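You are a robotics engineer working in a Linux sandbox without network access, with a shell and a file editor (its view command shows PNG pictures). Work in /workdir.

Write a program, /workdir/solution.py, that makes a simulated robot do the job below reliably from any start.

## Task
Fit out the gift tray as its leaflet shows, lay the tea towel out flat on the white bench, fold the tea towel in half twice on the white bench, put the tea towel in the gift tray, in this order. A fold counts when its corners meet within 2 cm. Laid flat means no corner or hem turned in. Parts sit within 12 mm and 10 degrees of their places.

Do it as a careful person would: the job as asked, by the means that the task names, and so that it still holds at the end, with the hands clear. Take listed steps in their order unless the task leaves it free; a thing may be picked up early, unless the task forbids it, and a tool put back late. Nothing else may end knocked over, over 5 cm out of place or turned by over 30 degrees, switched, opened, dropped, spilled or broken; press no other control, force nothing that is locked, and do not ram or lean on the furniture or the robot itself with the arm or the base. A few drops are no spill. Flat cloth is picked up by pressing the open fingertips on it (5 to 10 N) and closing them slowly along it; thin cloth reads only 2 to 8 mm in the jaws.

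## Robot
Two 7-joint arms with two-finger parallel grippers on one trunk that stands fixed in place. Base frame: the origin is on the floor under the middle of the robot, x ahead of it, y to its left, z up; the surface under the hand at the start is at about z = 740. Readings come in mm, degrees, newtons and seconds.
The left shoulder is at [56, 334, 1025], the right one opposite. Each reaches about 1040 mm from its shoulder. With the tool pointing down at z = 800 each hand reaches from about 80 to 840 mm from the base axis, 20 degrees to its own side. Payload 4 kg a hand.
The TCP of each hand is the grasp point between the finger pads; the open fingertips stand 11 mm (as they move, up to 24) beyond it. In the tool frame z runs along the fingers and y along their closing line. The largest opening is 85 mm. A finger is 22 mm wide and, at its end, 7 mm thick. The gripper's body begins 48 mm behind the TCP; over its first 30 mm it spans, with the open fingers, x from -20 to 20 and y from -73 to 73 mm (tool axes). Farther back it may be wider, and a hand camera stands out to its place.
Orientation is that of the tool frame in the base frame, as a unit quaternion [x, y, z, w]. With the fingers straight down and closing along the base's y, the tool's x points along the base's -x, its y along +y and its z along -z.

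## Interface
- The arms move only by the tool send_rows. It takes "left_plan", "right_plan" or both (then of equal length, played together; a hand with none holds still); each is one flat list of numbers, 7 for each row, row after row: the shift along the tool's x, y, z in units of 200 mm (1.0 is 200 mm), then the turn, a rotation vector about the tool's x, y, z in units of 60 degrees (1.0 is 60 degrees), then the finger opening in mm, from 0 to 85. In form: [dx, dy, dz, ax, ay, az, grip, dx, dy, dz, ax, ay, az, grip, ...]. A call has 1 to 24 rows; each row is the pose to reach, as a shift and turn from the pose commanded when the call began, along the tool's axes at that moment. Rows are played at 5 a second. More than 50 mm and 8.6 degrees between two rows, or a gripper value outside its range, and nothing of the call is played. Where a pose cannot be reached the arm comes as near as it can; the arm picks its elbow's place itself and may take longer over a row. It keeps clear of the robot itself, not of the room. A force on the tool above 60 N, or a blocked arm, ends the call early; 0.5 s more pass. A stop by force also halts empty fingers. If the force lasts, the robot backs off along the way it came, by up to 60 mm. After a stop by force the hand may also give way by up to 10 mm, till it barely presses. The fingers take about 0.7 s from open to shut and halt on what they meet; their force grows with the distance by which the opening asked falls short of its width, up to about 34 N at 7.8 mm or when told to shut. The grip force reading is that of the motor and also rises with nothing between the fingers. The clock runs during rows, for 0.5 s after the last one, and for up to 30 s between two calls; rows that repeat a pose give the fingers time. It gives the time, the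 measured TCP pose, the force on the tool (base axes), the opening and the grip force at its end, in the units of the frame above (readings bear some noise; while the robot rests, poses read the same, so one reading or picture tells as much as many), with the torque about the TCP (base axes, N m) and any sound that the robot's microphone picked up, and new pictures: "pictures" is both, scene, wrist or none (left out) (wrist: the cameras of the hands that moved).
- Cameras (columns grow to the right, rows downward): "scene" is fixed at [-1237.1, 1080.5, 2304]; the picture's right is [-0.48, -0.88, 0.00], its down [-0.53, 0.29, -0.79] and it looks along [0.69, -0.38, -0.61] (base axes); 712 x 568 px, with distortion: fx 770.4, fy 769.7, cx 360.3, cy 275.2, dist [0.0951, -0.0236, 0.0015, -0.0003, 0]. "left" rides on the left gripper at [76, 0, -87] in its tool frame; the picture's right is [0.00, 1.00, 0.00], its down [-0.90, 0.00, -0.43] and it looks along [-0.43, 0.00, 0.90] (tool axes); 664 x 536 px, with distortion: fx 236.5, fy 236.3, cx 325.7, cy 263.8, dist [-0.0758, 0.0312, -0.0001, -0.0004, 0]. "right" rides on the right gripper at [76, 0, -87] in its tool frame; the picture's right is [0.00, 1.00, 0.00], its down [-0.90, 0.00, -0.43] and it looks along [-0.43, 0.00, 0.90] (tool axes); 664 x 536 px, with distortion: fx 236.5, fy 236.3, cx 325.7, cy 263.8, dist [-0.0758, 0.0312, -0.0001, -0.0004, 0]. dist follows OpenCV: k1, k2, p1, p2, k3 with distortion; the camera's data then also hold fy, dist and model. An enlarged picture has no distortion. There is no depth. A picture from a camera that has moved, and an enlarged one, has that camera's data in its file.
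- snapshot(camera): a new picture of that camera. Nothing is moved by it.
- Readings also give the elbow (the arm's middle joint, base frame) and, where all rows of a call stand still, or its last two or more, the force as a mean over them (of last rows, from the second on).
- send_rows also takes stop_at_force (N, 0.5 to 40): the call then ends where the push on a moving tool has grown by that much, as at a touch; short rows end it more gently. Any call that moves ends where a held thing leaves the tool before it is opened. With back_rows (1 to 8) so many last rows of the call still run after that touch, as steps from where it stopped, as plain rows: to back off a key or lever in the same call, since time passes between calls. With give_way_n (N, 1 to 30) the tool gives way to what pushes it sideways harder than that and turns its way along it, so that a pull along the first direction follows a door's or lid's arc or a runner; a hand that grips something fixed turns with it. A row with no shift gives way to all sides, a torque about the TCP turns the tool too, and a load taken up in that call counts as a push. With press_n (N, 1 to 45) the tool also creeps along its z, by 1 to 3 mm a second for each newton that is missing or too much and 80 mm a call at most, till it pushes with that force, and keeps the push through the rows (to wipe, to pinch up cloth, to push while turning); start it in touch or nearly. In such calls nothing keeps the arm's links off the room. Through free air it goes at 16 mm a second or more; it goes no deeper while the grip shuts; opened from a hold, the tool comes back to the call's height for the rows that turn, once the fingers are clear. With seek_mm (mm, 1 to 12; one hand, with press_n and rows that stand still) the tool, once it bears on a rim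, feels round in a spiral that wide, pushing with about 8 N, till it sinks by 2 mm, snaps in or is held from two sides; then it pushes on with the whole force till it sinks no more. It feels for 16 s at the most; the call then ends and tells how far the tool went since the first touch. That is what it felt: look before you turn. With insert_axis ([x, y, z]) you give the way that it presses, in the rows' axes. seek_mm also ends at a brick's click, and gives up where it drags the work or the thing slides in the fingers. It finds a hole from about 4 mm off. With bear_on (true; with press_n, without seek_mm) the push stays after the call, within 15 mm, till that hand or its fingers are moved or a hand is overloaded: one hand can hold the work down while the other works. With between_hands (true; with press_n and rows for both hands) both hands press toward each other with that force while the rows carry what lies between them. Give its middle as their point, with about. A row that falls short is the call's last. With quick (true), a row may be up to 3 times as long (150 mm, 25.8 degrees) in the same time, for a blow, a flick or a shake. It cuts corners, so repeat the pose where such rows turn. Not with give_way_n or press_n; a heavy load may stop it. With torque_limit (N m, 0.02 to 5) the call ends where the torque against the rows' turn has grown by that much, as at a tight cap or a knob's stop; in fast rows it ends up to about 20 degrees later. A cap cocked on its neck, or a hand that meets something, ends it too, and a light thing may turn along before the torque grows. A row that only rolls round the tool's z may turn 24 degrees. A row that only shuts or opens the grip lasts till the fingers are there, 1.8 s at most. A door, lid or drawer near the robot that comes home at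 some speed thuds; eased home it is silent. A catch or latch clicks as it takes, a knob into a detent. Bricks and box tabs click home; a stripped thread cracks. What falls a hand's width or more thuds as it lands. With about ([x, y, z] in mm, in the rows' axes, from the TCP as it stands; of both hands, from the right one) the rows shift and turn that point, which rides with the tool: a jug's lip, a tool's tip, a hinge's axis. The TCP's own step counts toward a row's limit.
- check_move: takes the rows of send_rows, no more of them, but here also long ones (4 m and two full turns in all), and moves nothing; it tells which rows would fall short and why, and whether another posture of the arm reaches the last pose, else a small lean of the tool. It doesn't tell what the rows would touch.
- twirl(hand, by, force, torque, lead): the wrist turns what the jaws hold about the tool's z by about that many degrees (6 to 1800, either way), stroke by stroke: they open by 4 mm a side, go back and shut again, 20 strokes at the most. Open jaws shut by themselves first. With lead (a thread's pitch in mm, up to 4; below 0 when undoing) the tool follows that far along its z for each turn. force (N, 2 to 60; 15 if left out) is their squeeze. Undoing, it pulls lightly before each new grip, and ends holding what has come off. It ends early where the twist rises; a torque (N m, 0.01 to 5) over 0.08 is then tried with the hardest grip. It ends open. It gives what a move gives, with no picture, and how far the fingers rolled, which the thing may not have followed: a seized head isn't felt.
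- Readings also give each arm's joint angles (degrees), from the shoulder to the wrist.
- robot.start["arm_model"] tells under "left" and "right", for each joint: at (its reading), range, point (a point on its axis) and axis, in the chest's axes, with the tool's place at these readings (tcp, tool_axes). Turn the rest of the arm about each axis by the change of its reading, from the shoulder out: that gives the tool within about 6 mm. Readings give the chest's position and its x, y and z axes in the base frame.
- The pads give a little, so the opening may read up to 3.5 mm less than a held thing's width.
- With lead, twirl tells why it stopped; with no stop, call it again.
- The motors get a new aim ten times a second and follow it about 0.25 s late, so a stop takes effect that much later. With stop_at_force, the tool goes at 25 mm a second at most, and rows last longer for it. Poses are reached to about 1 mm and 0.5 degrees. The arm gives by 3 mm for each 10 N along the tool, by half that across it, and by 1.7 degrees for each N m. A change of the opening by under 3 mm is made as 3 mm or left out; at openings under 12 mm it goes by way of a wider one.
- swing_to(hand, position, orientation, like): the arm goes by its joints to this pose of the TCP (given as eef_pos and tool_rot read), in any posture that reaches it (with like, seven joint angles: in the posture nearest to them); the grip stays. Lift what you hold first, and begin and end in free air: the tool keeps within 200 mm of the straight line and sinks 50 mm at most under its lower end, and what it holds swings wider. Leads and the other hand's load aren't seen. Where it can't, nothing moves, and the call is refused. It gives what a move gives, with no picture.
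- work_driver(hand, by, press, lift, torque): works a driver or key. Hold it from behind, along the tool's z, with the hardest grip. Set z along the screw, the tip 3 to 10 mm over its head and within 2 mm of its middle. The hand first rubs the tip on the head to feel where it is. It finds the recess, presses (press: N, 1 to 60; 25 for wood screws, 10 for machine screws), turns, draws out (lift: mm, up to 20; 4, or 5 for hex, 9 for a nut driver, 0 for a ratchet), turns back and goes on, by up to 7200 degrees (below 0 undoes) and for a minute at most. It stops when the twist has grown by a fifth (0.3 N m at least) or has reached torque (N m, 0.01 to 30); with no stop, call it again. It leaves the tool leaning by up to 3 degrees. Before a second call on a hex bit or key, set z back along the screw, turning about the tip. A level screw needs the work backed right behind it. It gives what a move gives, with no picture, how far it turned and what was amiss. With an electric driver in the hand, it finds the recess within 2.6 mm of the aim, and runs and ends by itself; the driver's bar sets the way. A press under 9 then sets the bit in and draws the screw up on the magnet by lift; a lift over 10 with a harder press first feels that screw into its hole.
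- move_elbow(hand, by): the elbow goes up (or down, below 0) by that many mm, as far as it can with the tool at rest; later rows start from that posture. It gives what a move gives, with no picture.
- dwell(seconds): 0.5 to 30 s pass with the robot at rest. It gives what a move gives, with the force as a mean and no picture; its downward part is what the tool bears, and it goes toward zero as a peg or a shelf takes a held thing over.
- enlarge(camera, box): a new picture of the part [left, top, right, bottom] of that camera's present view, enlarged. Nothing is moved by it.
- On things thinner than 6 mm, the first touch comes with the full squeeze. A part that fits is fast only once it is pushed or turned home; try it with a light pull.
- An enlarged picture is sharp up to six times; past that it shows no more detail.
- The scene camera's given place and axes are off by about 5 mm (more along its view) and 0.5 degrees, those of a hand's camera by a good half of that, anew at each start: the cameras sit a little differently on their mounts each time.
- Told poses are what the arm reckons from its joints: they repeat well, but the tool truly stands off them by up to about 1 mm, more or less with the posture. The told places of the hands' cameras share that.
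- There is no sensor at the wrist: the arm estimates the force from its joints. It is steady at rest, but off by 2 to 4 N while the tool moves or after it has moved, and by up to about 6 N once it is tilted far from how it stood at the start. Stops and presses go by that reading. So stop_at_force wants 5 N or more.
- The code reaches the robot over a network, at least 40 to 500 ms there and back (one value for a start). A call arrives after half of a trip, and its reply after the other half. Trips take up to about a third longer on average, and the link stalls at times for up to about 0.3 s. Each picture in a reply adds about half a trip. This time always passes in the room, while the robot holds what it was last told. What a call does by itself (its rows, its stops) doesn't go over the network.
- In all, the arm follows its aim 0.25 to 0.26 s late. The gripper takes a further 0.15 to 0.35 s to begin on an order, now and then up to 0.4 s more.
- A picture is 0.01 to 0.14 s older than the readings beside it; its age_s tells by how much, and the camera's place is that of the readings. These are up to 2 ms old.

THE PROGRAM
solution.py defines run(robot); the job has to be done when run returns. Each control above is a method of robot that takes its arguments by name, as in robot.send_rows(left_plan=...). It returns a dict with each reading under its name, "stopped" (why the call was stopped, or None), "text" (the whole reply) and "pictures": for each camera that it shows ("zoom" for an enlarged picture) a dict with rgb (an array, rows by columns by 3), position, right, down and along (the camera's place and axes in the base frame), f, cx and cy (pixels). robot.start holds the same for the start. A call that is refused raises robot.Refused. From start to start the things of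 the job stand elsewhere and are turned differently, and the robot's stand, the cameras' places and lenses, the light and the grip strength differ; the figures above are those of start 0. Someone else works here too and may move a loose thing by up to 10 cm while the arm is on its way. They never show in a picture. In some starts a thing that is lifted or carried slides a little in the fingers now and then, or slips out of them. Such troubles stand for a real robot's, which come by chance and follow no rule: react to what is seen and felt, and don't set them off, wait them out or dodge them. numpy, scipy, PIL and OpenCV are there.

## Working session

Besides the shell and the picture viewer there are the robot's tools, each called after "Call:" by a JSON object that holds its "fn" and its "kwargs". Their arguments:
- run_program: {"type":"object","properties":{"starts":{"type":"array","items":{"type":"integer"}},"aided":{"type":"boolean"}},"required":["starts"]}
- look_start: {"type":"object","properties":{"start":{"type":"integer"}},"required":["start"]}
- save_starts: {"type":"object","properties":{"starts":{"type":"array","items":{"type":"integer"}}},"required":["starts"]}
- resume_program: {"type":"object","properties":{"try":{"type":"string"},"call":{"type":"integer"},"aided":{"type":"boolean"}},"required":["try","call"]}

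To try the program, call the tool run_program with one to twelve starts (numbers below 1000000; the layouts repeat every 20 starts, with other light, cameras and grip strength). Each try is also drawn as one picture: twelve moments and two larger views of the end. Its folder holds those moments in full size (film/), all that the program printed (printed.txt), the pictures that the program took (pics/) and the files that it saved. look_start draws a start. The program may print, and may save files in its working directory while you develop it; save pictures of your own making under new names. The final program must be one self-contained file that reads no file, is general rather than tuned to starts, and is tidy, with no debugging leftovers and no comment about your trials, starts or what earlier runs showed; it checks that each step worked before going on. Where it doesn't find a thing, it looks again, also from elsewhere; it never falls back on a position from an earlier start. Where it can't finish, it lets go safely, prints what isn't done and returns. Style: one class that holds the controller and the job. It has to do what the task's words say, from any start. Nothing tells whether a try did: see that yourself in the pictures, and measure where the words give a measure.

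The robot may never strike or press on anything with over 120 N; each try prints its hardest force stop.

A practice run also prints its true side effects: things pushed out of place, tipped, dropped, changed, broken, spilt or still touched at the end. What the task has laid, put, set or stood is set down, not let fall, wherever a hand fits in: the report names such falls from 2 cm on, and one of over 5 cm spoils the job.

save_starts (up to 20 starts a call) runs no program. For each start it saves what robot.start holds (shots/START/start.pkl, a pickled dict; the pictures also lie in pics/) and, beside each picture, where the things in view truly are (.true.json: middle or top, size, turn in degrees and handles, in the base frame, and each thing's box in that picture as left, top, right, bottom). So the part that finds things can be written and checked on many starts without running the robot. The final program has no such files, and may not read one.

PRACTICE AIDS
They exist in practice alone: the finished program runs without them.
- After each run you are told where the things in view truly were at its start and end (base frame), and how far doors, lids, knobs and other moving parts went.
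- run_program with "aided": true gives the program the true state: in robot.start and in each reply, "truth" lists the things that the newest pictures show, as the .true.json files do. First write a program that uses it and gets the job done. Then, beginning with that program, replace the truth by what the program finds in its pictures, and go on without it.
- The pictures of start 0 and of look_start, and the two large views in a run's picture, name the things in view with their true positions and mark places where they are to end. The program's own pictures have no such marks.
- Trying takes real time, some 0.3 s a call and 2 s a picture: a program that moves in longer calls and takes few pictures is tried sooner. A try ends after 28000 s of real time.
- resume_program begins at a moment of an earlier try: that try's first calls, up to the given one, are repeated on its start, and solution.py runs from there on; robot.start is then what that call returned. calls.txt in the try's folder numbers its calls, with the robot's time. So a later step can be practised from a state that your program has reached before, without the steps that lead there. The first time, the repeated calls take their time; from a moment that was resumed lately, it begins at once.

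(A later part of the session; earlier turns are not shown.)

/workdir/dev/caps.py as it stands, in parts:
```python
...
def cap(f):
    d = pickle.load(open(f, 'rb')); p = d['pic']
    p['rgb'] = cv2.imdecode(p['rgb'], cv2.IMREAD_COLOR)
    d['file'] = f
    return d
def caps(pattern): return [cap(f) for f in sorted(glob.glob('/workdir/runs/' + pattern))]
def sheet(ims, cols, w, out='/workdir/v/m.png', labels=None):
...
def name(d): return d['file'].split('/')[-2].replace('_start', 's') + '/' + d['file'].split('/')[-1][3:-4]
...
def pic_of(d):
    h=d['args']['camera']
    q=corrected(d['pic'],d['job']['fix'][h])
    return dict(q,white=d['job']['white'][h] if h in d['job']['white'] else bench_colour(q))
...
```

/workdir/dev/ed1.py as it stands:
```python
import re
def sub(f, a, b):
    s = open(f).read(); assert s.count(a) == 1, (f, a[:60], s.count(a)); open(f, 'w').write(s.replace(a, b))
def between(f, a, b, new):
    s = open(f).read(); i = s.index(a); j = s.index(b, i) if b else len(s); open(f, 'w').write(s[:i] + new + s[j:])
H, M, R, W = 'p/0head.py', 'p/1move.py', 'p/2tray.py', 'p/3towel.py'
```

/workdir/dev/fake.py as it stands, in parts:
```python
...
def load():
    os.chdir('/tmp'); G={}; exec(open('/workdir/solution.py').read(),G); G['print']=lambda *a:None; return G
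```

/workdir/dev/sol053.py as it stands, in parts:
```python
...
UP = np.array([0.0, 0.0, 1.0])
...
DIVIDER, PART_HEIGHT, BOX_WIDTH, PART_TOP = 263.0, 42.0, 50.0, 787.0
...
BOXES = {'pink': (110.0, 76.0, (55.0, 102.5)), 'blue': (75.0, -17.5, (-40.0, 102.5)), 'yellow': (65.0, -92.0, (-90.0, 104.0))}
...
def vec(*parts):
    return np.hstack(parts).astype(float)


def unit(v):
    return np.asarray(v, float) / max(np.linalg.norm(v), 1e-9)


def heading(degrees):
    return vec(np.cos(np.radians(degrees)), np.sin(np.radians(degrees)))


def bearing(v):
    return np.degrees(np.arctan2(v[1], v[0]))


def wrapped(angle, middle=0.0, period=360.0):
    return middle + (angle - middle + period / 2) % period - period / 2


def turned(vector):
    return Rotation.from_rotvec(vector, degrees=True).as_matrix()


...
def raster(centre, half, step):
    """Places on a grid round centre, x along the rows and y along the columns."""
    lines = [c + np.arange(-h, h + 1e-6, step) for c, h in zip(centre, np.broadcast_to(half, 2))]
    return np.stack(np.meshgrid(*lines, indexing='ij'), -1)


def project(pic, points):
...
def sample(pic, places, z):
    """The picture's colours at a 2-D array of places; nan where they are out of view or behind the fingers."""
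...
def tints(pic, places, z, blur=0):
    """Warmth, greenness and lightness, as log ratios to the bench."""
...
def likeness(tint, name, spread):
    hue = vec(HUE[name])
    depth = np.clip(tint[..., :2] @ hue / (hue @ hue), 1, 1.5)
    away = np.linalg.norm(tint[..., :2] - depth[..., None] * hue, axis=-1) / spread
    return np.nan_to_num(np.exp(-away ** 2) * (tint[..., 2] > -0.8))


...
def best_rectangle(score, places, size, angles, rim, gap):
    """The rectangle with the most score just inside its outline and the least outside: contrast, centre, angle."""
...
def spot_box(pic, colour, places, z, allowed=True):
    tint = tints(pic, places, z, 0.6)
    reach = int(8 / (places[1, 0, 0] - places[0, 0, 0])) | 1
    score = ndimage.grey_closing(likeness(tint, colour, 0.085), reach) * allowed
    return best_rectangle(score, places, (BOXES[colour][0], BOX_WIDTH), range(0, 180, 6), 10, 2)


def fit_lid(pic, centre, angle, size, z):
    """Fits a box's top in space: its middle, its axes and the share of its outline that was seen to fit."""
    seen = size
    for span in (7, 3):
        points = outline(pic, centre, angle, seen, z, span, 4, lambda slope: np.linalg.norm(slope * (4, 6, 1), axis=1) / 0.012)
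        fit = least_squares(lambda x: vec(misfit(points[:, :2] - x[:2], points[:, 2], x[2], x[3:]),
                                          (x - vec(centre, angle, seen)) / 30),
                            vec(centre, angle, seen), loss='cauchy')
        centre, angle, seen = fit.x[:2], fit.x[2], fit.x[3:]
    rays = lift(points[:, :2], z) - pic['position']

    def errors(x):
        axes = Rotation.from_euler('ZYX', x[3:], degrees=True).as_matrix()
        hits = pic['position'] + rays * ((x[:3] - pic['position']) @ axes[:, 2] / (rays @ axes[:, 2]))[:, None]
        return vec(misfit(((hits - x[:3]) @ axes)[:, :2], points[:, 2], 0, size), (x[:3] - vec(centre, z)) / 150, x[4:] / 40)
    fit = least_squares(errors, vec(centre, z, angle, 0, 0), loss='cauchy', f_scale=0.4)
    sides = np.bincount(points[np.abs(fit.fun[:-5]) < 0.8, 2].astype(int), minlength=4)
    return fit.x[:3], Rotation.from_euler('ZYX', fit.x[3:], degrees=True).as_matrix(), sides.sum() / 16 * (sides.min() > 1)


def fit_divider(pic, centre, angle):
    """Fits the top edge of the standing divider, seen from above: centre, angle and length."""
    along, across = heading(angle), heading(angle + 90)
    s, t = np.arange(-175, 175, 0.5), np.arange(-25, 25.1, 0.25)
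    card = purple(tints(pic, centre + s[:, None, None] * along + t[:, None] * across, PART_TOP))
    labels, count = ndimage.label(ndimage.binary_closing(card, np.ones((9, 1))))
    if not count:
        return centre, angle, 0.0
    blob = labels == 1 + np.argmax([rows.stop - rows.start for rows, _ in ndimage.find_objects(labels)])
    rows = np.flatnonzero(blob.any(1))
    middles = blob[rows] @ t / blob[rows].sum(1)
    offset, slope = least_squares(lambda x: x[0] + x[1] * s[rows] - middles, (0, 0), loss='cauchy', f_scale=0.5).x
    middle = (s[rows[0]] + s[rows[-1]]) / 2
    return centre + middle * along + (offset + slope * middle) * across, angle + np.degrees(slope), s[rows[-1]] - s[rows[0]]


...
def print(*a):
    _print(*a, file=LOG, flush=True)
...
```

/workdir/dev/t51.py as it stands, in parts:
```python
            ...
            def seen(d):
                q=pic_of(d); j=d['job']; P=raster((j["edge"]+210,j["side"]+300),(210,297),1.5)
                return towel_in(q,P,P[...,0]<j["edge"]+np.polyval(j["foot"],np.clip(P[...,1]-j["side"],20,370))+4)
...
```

View /workdir/v/m.png

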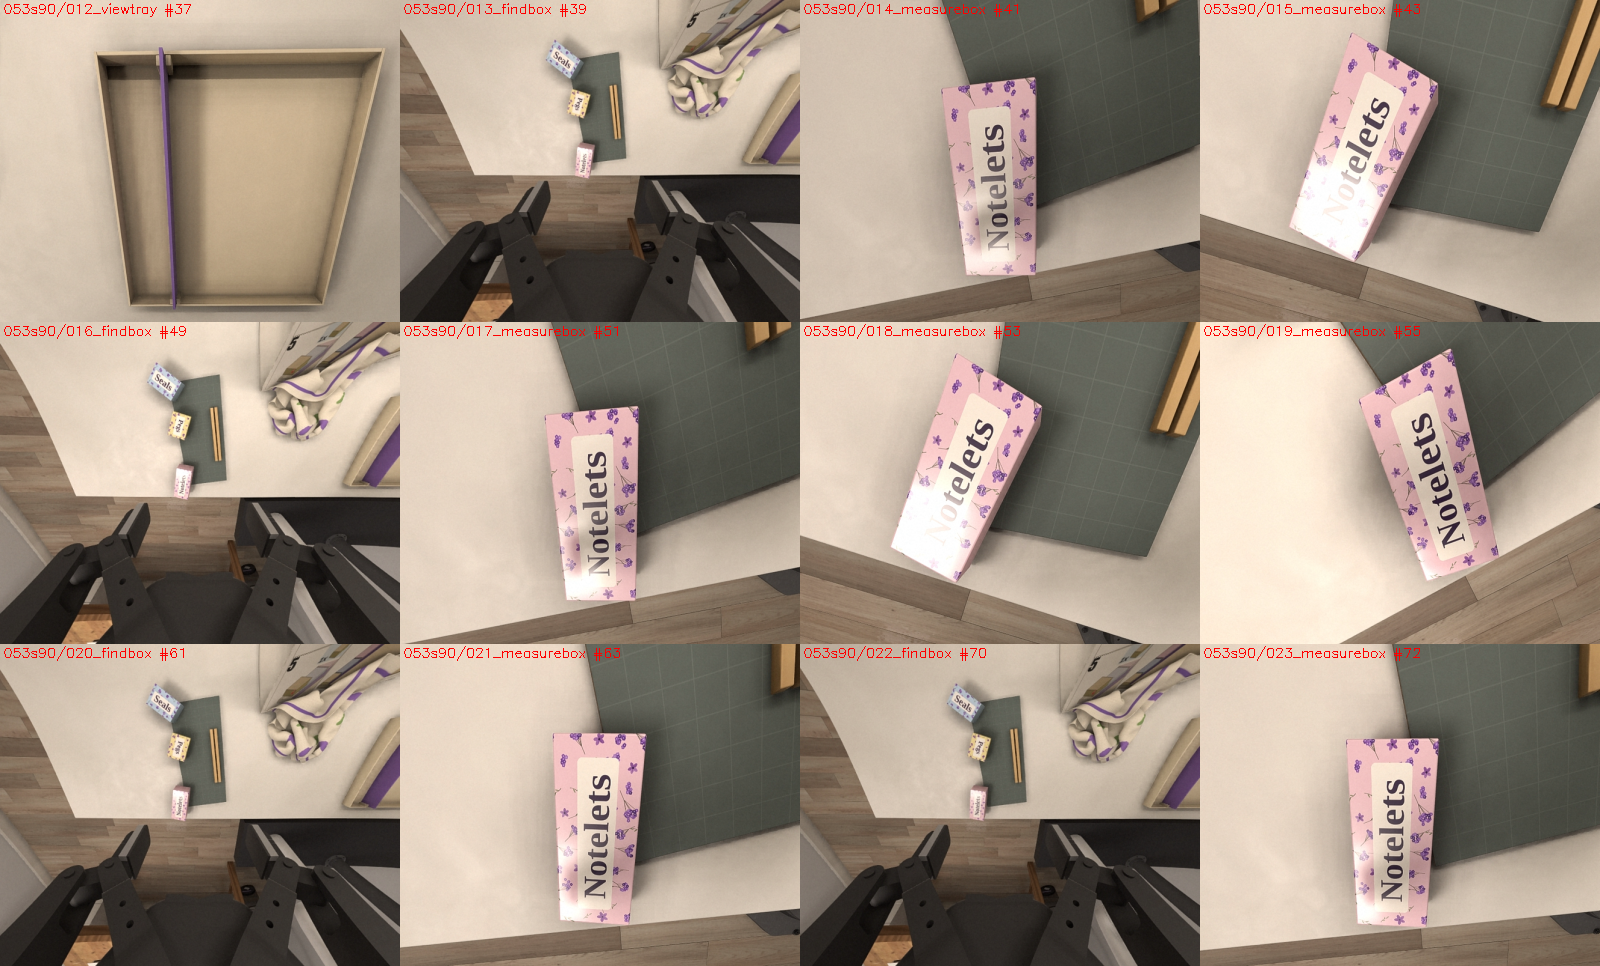

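```bash
cd /workdir/dev; cat > t59.py <<'E'
import sys
from caps import *
N={'pink':'pink notelet box','blue':'blue seal box','yellow':'yellow peg box'}
for d in caps(sys.argv[1]+'/cap*measurebox*'):
    q=pic_of(d); 
    c=min(N,key=lambda c:np.linalg.norm(project(q,np.array(d['truth'][N[c]]['centre'],float))-np.array(q['rgb'].shape[1::-1])/2))
    t=d['truth'][N[c]]; P=raster(t['centre'][:2],130,2)
    con,cen,ang=spot_box(q,c,P,PART_TOP); m,ax,sh=fit_lid(q,cen,ang,(BOXES[c][0],BOX_WIDTH),PART_TOP)
    print(d['call'],c,'con %.2f share %.2f'%(con,sh),m,'n',ax[:,2]*57,'yaw %.0f'%bearing(ax[:,0]),'| true',t['centre'],t['yaw'],t['tilt'],'hand',d['job']['at']['left'])
E
python3 t59.py 053_start90; python3 t59.py 053_start83; python3 -c "
import pickle;d=pickle.load(open('/workdir/runs/053_start90/cap014_measurebox.pkl','rb'));print(d['truth']['pink notelet box'],d['truth']['gift parts board'],d['truth']['purple card divider'], d['truth']['gift set leaflet'])"; ls ../runs/053_start90 | grep -v cap; ls ../runs/053_start90/pics | head
```

```text
41 pink con 0.73 share 0.00 [256.5 695.  787.7] n [-2.2  9.2 56.2] yaw 172 | true [257.0, 692.0, 767.0] -99.0 8 hand [197.8 706.  872.9]
43 pink con 0.57 share 0.81 [253.3 691.2 795.9] n [ -9.1 -13.4  54.6] yaw 172 | true [257.0, 692.0, 767.0] -99.0 8 hand [192.8 646.  873.3]
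51 pink con 0.72 share 0.00 [258.  700.5 786.9] n [ 0.   7.2 56.5] yaw 171 | true [258.0, 698.0, 766.0] -99.0 7 hand [201.1 711.8 872. ]
53 pink con 0.59 share 0.00 [255.8 698.1 793.7] n [-2.2  1.1 56.9] yaw 171 | true [258.0, 698.0, 766.0] -99.0 7 hand [193.2 652.3 873.3]
55 pink con 0.77 share 0.88 [254.6 700.9 796.1] n [ -9.6 -11.7  55. ] yaw 173 | true [258.0, 698.0, 766.0] -99.0 7 hand [205.  759.3 871.8]
63 pink con 0.73 share 0.94 [256.6 707.7 792. ] n [ -4.5 -15.2  54.8] yaw 173 | true [259.0, 706.0, 765.0] -98.0 6 hand [200.6 714.3 871.8]
72 pink con 0.73 share 0.88 [257.7 715.5 790.5] n [ -3.1 -14.4  55.1] yaw 173 | true [259.0, 714.0, 765.0] -97.0 6 hand [203.8 719.3 871.6]
80 pink con 0.68 share 0.00 [259.  725.4 791.1] n [  0.1 -16.7  54.5] yaw 174 | true [261.0, 724.0, 764.0] -96.0 8 hand [202.2 729.1 872.2]
82 pink con 0.56 share 0.00 [257.5 723.8 796.6] n [ 0.8  6.9 56.6] yaw 174 | true [261.0, 724.0, 764.0] -96.0 8 hand [196.8 678.5 873.1]
84 pink con 0.76 share 0.88 [258.1 726.9 794.5] n [ -2.3 -11.5  55.8] yaw 174 | true [261.0, 724.0, 764.0] -96.0 8 hand [207.7 785.1 872.8]
92 pink con 0.74 share 0.81 [259.4 733.1 791.3] n [ -1.2 -18.9  53.7] yaw 174 | true [262.0, 734.0, 761.0] -96.0 0 hand [202.8 736.7 871.1]
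100 blue con 0.86 share 0.88 [546.6 735.8 786.5] n [ 0.6  6.7 56.6] yaw 54 | true [546.0, 733.0, 767.0] 144.0 8 hand [501.4 670.4 872.9]
118 yellow con 0.85 share 0.00 [440.9 702.4 787.4] n [-1.8  0.3 57. ] yaw 163 | true [441.0, 702.0, 767.0] 73.0 0 hand [370.1 726.6 873.1]
120 yellow con 0.82 share 0.00 [441.3 701.9 784.3] n [-15.4  -3.   54.8] yaw 162 | true [441.0, 702.0, 767.0] 73.0 0 hand [368.4 668.5 873.6]
122 yellow con 0.85 share 0.00 [441.3 702.7 786.5] n [ 1.2  5.6 56.7] yaw 162 | true [441.0, 702.0, 767.0] 73.0 0 hand [402.4 772.6 872.3]
126 blue con 0.00 share 0.00 [270.9 -29.  788.9] n [ 0.2 -0.  57. ] yaw 1 | true [362.0, 77.0, 765.0] 91.0 0 hand [284.7 -38.4 873. ]
128 blue con 0.00 share 0.00 [264.7 -34.3 787.1] n [ 0. -0. 57.] yaw -1 | true [362.0, 77.0, 765.0] 91.0 0 hand [223.8 -65.6 873.6]
130 blue con 0.00 share 0.00 [263.6 -29.  787.1] n [ 0.  0. 57.] yaw 1 | true [362.0, 77.0, 765.0] 91.0 0 hand [ 220.1 -185.3  872. ]
135 yellow con 0.85 share 0.88 [441.2 702.4 788.4] n [ 2.6 -1.2 56.9] yaw 162 | true [441.0, 702.0, 767.0] 73.0 0 hand [365.7 726.5 872.5]
137 yellow con 0.82 share 0.00 [441.4 701.9 784.1] n [-14.1  -2.4  55.2] yaw 163 | true [441.0, 702.0, 767.0] 73.0 0 hand [370.3 668.7 873.4]
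139 yellow con 0.85 share 0.00 [441.9 700.7 786.5] n [-19.1  -3.8  53.6] yaw 168 | true [441.0, 702.0, 767.0] 73.0 0 hand [402.5 773.  872.2]
158 yellow con 0.74 share 1.00 [284.4  76.8 795.4] n [ 0.9 -0.6 57. ] yaw 0 | true [284.0, 81.0, 769.0] -68.0 90 hand [204.   72.3 873.4]
168 yellow con 0.83 share 0.00 [284.3  72.1 794.8] n [-0.4  2.1 57. ] yaw 0 | true [284.0, 76.0, 769.0] -68.0 90 hand [205.3  82.  872. ]
170 yellow con 0.80 share 0.69 [286.9  70.1 801.1] n [17.5 -5.2 54. ] yaw 2 | true [284.0, 76.0, 769.0] -68.0 90 hand [225.1  23.5 873.1]
172 yellow con 0.87 share 0.94 [284.8  77.9 795.3] n [  3.2 -12.   55.6] yaw -0 | true [284.0, 76.0, 769.0] -68.0 90 hand [224.4 131.4 872.9]
180 pink con 0.13 share 0.00 [314. 671. 787.] n [ 0.  0. 57.] yaw 168 | true [262.0, 743.0, 761.0] -96.0 0 hand [298.3 571.6 872.9]
182 pink con 0.01 share 0.00 [316. 637. 787.] n [ 0.  0. 57.] yaw 0 | true [262.0, 743.0, 761.0] -96.0 0 hand [351.9 514.  872.5]
186 yellow con 0.77 share 1.00 [284.5  76.2 795.2] n [ 1.1 -9.5 56.2] yaw 0 | true [284.0, 80.0, 769.0] -68.0 90 hand [204.6  83.8 872.8]
196 yellow con 0.89 share 0.88 [284.7  74.8 793.9] n [ -1.3 -12.3  55.6] yaw 1 | true [284.0, 77.0, 769.0] -68.0 90 hand [207.4  81.8 872.9]
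207 yellow con 0.81 share 0.94 [284.2  72.5 795.4] n [  0.4 -11.6  55.8] yaw 1 | true [284.0, 75.0, 769.0] -68.0 90 hand [204.5  77.1 873.9]
45 pink con 0.77 share 0.94 [251.6 715.  788.1] n [-0.9 -0.7 57. ] yaw 18 | true [251.0, 717.0, 767.0] -72.0 0 hand [190.8 692.8 871.9]
56 pink con 0.74 share 0.94 [251.7 717.4 788.1] n [-0.2 -0.7 57. ] yaw 21 | true [251.0, 719.0, 767.0] -69.0 0 hand [192.7 696.4 872.7]
73 blue con 0.86 share 0.94 [548.9 777.2 786.1] n [-3.9  6.8 56.5] yaw 99 | true [549.0, 777.0, 766.0] 9.0 8 hand [524.5 838.7 877.3]
75 blue con 0.85 share 0.94 [549.  777.3 785.9] n [-3.5  6.7 56.5] yaw 99 | true [549.0, 777.0, 766.0] 9.0 8 hand [484.6 820.8 873.3]
77 blue con 0.83 share 1.00 [549.  778.2 788.3] n [-2.2 10.6 56. ] yaw 99 | true [549.0, 777.0, 766.0] 9.0 8 hand [507.9 707.1 872.4]
89 blue con 0.86 share 0.00 [554.5 779.9 798.1] n [ 1.3  2.  56.9] yaw 100 | true [555.0, 780.0, 766.0] 10.0 12 hand [531.7 840.  876.6]
91 blue con 0.86 share 0.00 [553.7 779.6 796.4] n [ 3.7 16.7 54.4] yaw 101 | true [555.0, 780.0, 766.0] 10.0 12 hand [491.  823.8 873.3]
93 blue con 0.86 share 0.00 [553.  776.  798.2] n [  9.1 -15.6  54.1] yaw 100 | true [555.0, 780.0, 766.0] 10.0 12 hand [515.3 710.  873.4]
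99 blue con 0.86 share 0.00 [559.  779.  785.9] n [ 9.8  3.  56.1] yaw 100 | true [555.0, 780.0, 766.0] 10.0 12 hand [519.6 836.7 874.6]
101 blue con 0.68 share 0.94 [560.1 779.  785.1] n [14.6  1.9 55.1] yaw 100 | true [555.0, 780.0, 766.0] 10.0 12 hand [490.3 824.2 872.9]
109 blue con 0.85 share 0.00 [553.9 778.8 797.7] n [-1.9 14.7 55. ] yaw 96 | true [555.0, 780.0, 766.0] 10.0 12 hand [532.9 839.9 877.6]
111 blue con 0.86 share 0.00 [553.2 779.6 797.1] n [ 3.6 17.1 54.3] yaw 101 | true [555.0, 780.0, 766.0] 10.0 12 hand [490.4 823.9 873. ]
113 blue con 0.86 share 0.00 [554.4 776.8 795.9] n [  0.7 -14.4  55.2] yaw 104 | true [555.0, 780.0, 766.0] 10.0 12 hand [514.8 710.1 873.2]
119 blue con 0.86 share 0.00 [554.2 779.1 796.3] n [-1.9 13.9 55.3] yaw 96 | true [555.0, 780.0, 766.0] 10.0 12 hand [520.5 838.4 875.8]
121 blue con 0.86 share 0.00 [553.3 779.5 797.1] n [ 3.6 16.7 54.4] yaw 101 | true [555.0, 780.0, 766.0] 10.0 12 hand [490.  823.2 873.4]
123 blue con 0.68 share 0.75 [560.5 778.6 786.1] n [14.4  2.  55.1] yaw 101 | true [555.0, 780.0, 766.0] 10.0 12 hand [514.5 710.3 873.7]
131 blue con 0.88 share 0.00 [558.3 778.9 785.9] n [ 9.6  2.7 56.1] yaw 100 | true [555.0, 780.0, 766.0] 10.0 12 hand [535.3 838.6 877.3]
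133 blue con 0.87 share 0.00 [553.2 779.5 796.6] n [ 3.7 16.8 54.3] yaw 101 | true [555.0, 780.0, 766.0] 10.0 12 hand [490.  824.2 873.1]
135 blue con 0.86 share 0.00 [559.3 778.8 785.7] n [ 9.8  2.1 56.1] yaw 100 | true [555.0, 780.0, 766.0] 10.0 12 hand [514.1 709.3 873.3]
141 blue con 0.86 share 0.00 [558.6 779.  786.1] n [ 9.2  2.9 56.2] yaw 100 | true [555.0, 780.0, 766.0] 10.0 12 hand [518.2 837.5 874.4]
143 blue con 0.86 share 0.00 [553.2 779.6 797.3] n [ 3.1 17.2 54.3] yaw 100 | true [555.0, 780.0, 766.0] 10.0 12 hand [490.2 824.  873.3]
145 blue con 0.85 share 0.00 [553.8 773.1 800.1] n [  9.3 -23.4  51.1] yaw 100 | true [555.0, 780.0, 766.0] 10.0 12 hand [514.8 710.  873.4]
149 blue con 0.85 share 0.00 [556.2 768.7 797.5] n [-4.3  0.7 56.8] yaw 100 | true [555.0, 780.0, 766.0] 10.0 12 hand [531.4 844.2 875.8]
151 blue con 0.86 share 0.00 [553.7 779.7 796.3] n [ 3.8 16.9 54.3] yaw 101 | true [555.0, 780.0, 766.0] 10.0 12 hand [491.4 824.4 874. ]
153 blue con 0.86 share 0.00 [552.1 783.3 807.2] n [ 8.8  0.9 56.3] yaw 100 | true [555.0, 780.0, 766.0] 10.0 12 hand [515.3 711.5 872.9]
{'name': 'pink notelet box', 'centre': [257.0, 692.0, 767.0], 'size': [50.0, 110.0, 42.0], 'yaw': -99.0, 'tilt': 8, 'foot_top_z': [740.0, 793.0]} {'name': 'gift parts board', 'centre': [403.0, 638.0, 748.0], 'size': [140.0, 320.0, 16.0], 'yaw': -82.0, 'tilt': 0, 'foot_top_z': [740.0, 756.0]} {'name': 'purple card divider', 'centre': [380.0, 41.0, 765.0], 'size': [3.0, 263.0, 42.0], 'yaw': -89.0, 'tilt': 0, 'foot_top_z': [744.0, 786.0]} {'name': 'gift set leaflet', 'centre': [669.0, 287.0, 873.0], 'size': [420.0, 193.0, 265.0], 'yaw': -78.0, 'tilt': 0, 'foot_top_z': [740.0, 1005.0]}
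calls.txt
film
film.png
log.txt
pics
printed.txt
solution.py
000_left.json
000_left.png
000_right.json
000_right.png
000_scene.json
000_scene.png
007_left.json
007_left.png
011_right.json
011_right.png
```

```bash
cd /workdir/dev; python3 - <<'E'
from caps import *
D=[d for d in caps('053_start90/cap*') if d['call'] in (146,148,150,156,158,168,170,172)]+[d for d in caps('053_start97/cap*') if 73<d['call']<90][:5]+[d for d in caps('048_start1/cap*') if d['call']>77][:6]
print([name(d) for d in D])
sheet([d['pic']['rgb'] for d in D][:16],4,400,labels=[name(d)+' #%d'%d['call'] for d in D][:16])
E
```

```text
['053s90/047_viewtray', '053s90/049_findbox', '053s90/050_measurebox', '053s90/053_measurebox', '053s90/054_measurebox', '053s90/055_measurebox', '053s97/021_viewtray', '053s97/022_findbox', '053s97/023_findbox', '053s97/024_measurebox', '053s97/025_measurebox', '048s1/023_viewtray', '048s1/024_findbox', '048s1/025_measurebox', '048s1/026_measurebox', '048s1/027_measurebox', '048s1/028_findbox']
```

View /workdir/v/m.png

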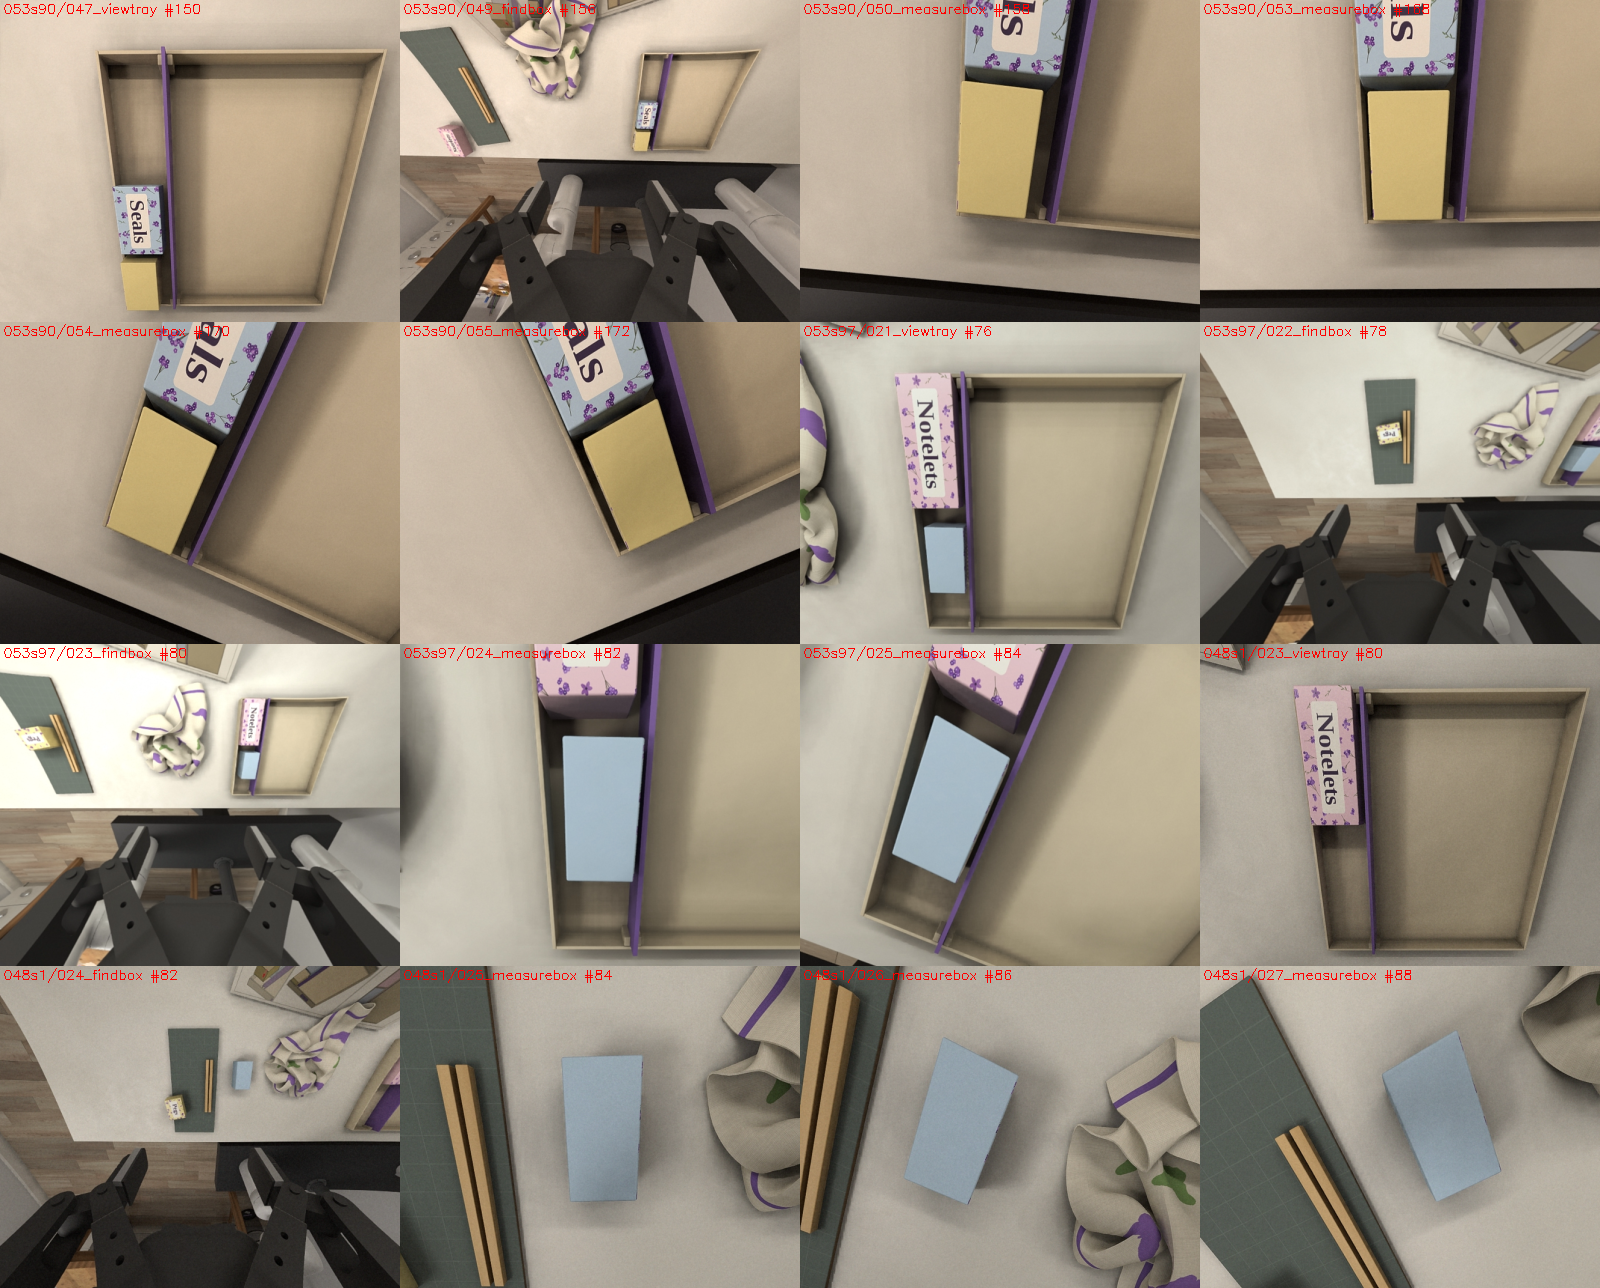

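```bash
cd /workdir/dev; rm -rf p_x5; cp -r p p_x5; cat > /tmp/e.py <<'E'
from ed1 import *
between(H, 'def fit_lid(', 'def fit_divider(', '''def lid_plane(pics, centre, angle, size):
    """The plane in which a lid's print lines up in two views, as its height and slopes, and how well it does."""
    aside = raster((0, 0), 0.42 * vec(size), 0.7) @ (heading(angle), heading(angle + 90))

    def errors(plane, blur):
        images = [sample(pic, centre + aside, plane[0] + aside @ plane[1:] / 50)[..., 1] for pic in pics]
        details = [np.nan_to_num(ndimage.gaussian_laplace(np.log(image + 4.0), blur)).ravel() * blur ** 2 for image in images]
        return np.subtract(*[detail / np.sqrt(detail @ detail + 2e-4 * detail.size) for detail in details]), details
    plane = min((vec(z, 0, 0) for z in range(770, 842, 3)), key=lambda plane: -np.corrcoef(errors(plane, 4)[1])[0, 1])
    for blur in (5, 3, 1.7):
        plane = least_squares(lambda step: errors(plane + step - 1, blur)[0], np.ones(3), diff_step=0.3, max_nfev=12).x + plane - 1
    a, b = errors(plane, 1.7)[1]
    return plane / (1, 50, 50), a @ b / np.sqrt((a @ a + 2e-4 * a.size) * (b @ b + 2e-4 * b.size))


def fit_box(pics, colour, centre, angle):
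    """A box's upper face in two views: its middle, its axes, how plainly it shows and whether it is the printed lid."""
    size = BOXES[colour][0], BOX_WIDTH
    plane, match = lid_plane(pics, centre, angle, size)
    printed = match > 0.45
    plane, size = (plane, size) if printed else (vec(PART_TOP + 4, 0, 0), (size[0], BOX_WIDTH - 4))
    normal = unit(vec(-plane[1:], 1))
    along = unit(np.cross(vec(heading(angle + 90), 0), normal))
    axes, local = np.column_stack([along, np.cross(normal, along), normal]), raster((0, 0), (85, 55), 1)
    points = vec(centre, plane[0]) + local @ axes[:, :2].T
    score = np.min([ndimage.grey_closing(likeness(tints(pic, points[..., :2], points[..., 2], 0.6), colour, 0.085), 9) for pic in pics], 0)
    contrast, shift, turn = best_rectangle(score, local, size, np.arange(-12, 13, 1.5), 6, 0)
    return vec(centre, plane[0]) + axes[:, :2] @ shift, axes @ turned(turn * UP), contrast, printed


''')
E
PYTHONPATH=. python3 /tmp/e.py; cat > t60.py <<'E'
import sys,time,os
from caps import *
N={'pink':'pink notelet box','blue':'blue seal box','yellow':'yellow peg box'}
n=0
for run in sorted(glob.glob('/workdir/runs/'+sys.argv[1])):
    F=sorted(glob.glob(run+'/cap*')); k=0; seen=set()
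    while k<len(F)-2:
        if all('measurebox' in f for f in F[k:k+3]):
            D=[cap(f) for f in F[k:k+3]]; Q=[pic_of(d) for d in D]; d=D[0]; k+=3
            c=min(N,key=lambda c:np.linalg.norm(np.array(d['truth'][N[c]]['centre'][:2])-Q[0]['position'][:2]) if N[c] in d['truth'] else 999)
            t=D[2]['truth'][N[c]]
            if np.linalg.norm(np.array(t['centre'][:2])-Q[0]['position'][:2])>45 or tuple(t['centre']) in seen: continue
            seen.add(tuple(t['centre']))
            t0=time.time(); con,cen,ang=spot_box(Q[1],c,raster(Q[0]['position'][:2],130,2),PART_TOP)
            m,ax,con,pr=fit_box(Q[1:],c,cen,ang); mt=lid_plane(Q[1:],cen,ang,(BOXES[c][0],50))[1]
            print(name(d),c[:4],'base %d'%np.linalg.norm(Q[1]['position']-Q[2]['position']),'match %.2f con %.2f'%(mt,con),'err',m-21*ax[:,2]-t['centre'],'tilt %.1f/%d'%(np.degrees(np.arccos(ax[2,2])),t['tilt']),'yaw %.1f'%wrapped(bearing(ax[:,0])-t['yaw']-90,0,180),'%.1fs'%(time.time()-t0))
        else: k+=1
E
python3 t60.py '04[6-9]_*'; python3 t60.py '05[0-3]_*'
```

```text
046s10/044_measurebox yell base 43 match 0.94 con 0.46 err [-0.8  0.8  1.1] tilt 0.6/0 yaw 0.0 0.4s
046s10/054_measurebox yell base 46 match 0.75 con 0.43 err [-4.5 -4.9  5.7] tilt 19.8/90 yaw 88.4 0.5s
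046s14/031_measurebox yell base 43 match 0.87 con 0.85 err [-0.7  0.3  0.2] tilt 1.3/0 yaw -0.5 0.5s
048s1/025_measurebox blue base 46 match 0.35 con 0.66 err [1.4 1.3 5. ] tilt 0.0/90 yaw -2.5 0.5s
048s2/022_measurebox yell base 23 match 0.95 con 0.84 err [-0.7  0.8  3.1] tilt 1.1/0 yaw 0.5 0.4s
049s2/022_measurebox yell base 23 match 0.90 con 0.84 err [-0.6  0.7  2.6] tilt 0.6/0 yaw 0.5 0.4s
052s68/023_measurebox blue base 42 match 0.99 con 0.88 err [0.4 1.1 0.2] tilt 0.4/0 yaw -1.5 0.5s
053s82/023_measurebox yell base 22 match 0.94 con 0.82 err [-0.8 -1.1  3.2] tilt 1.0/0 yaw 0.5 0.5s
053s83/022_measurebox blue base 22 match 0.88 con 0.86 err [ 0.6 -2.   0.6] tilt 8.3/8 yaw -0.0 0.6s
053s83/027_measurebox blue base 21 match 0.97 con 0.76 err [-1.8 -2.6  1.3] tilt 11.1/12 yaw 2.0 0.5s
053s90/017_measurebox pink base 43 match 0.75 con 0.59 err [0.2 0.3 0.9] tilt 4.8/7 yaw 0.0 0.6s
053s90/025_measurebox pink base 42 match 0.81 con 0.52 err [-1.4 -0.2  1.3] tilt 7.7/8 yaw 1.5 0.6s
053s90/035_measurebox yell base 44 match 0.99 con 0.89 err [0.1 0.9 0.9] tilt 0.3/0 yaw 0.5 0.4s
053s90/053_measurebox yell base 42 match 0.91 con 0.61 err [-0.  -1.1  2.1] tilt 3.4/90 yaw -19.0 0.4s
053s97/024_measurebox blue base 49 match 0.94 con 0.58 err [0.5 2.9 3.8] tilt 2.0/90 yaw 18.5 0.4s
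```

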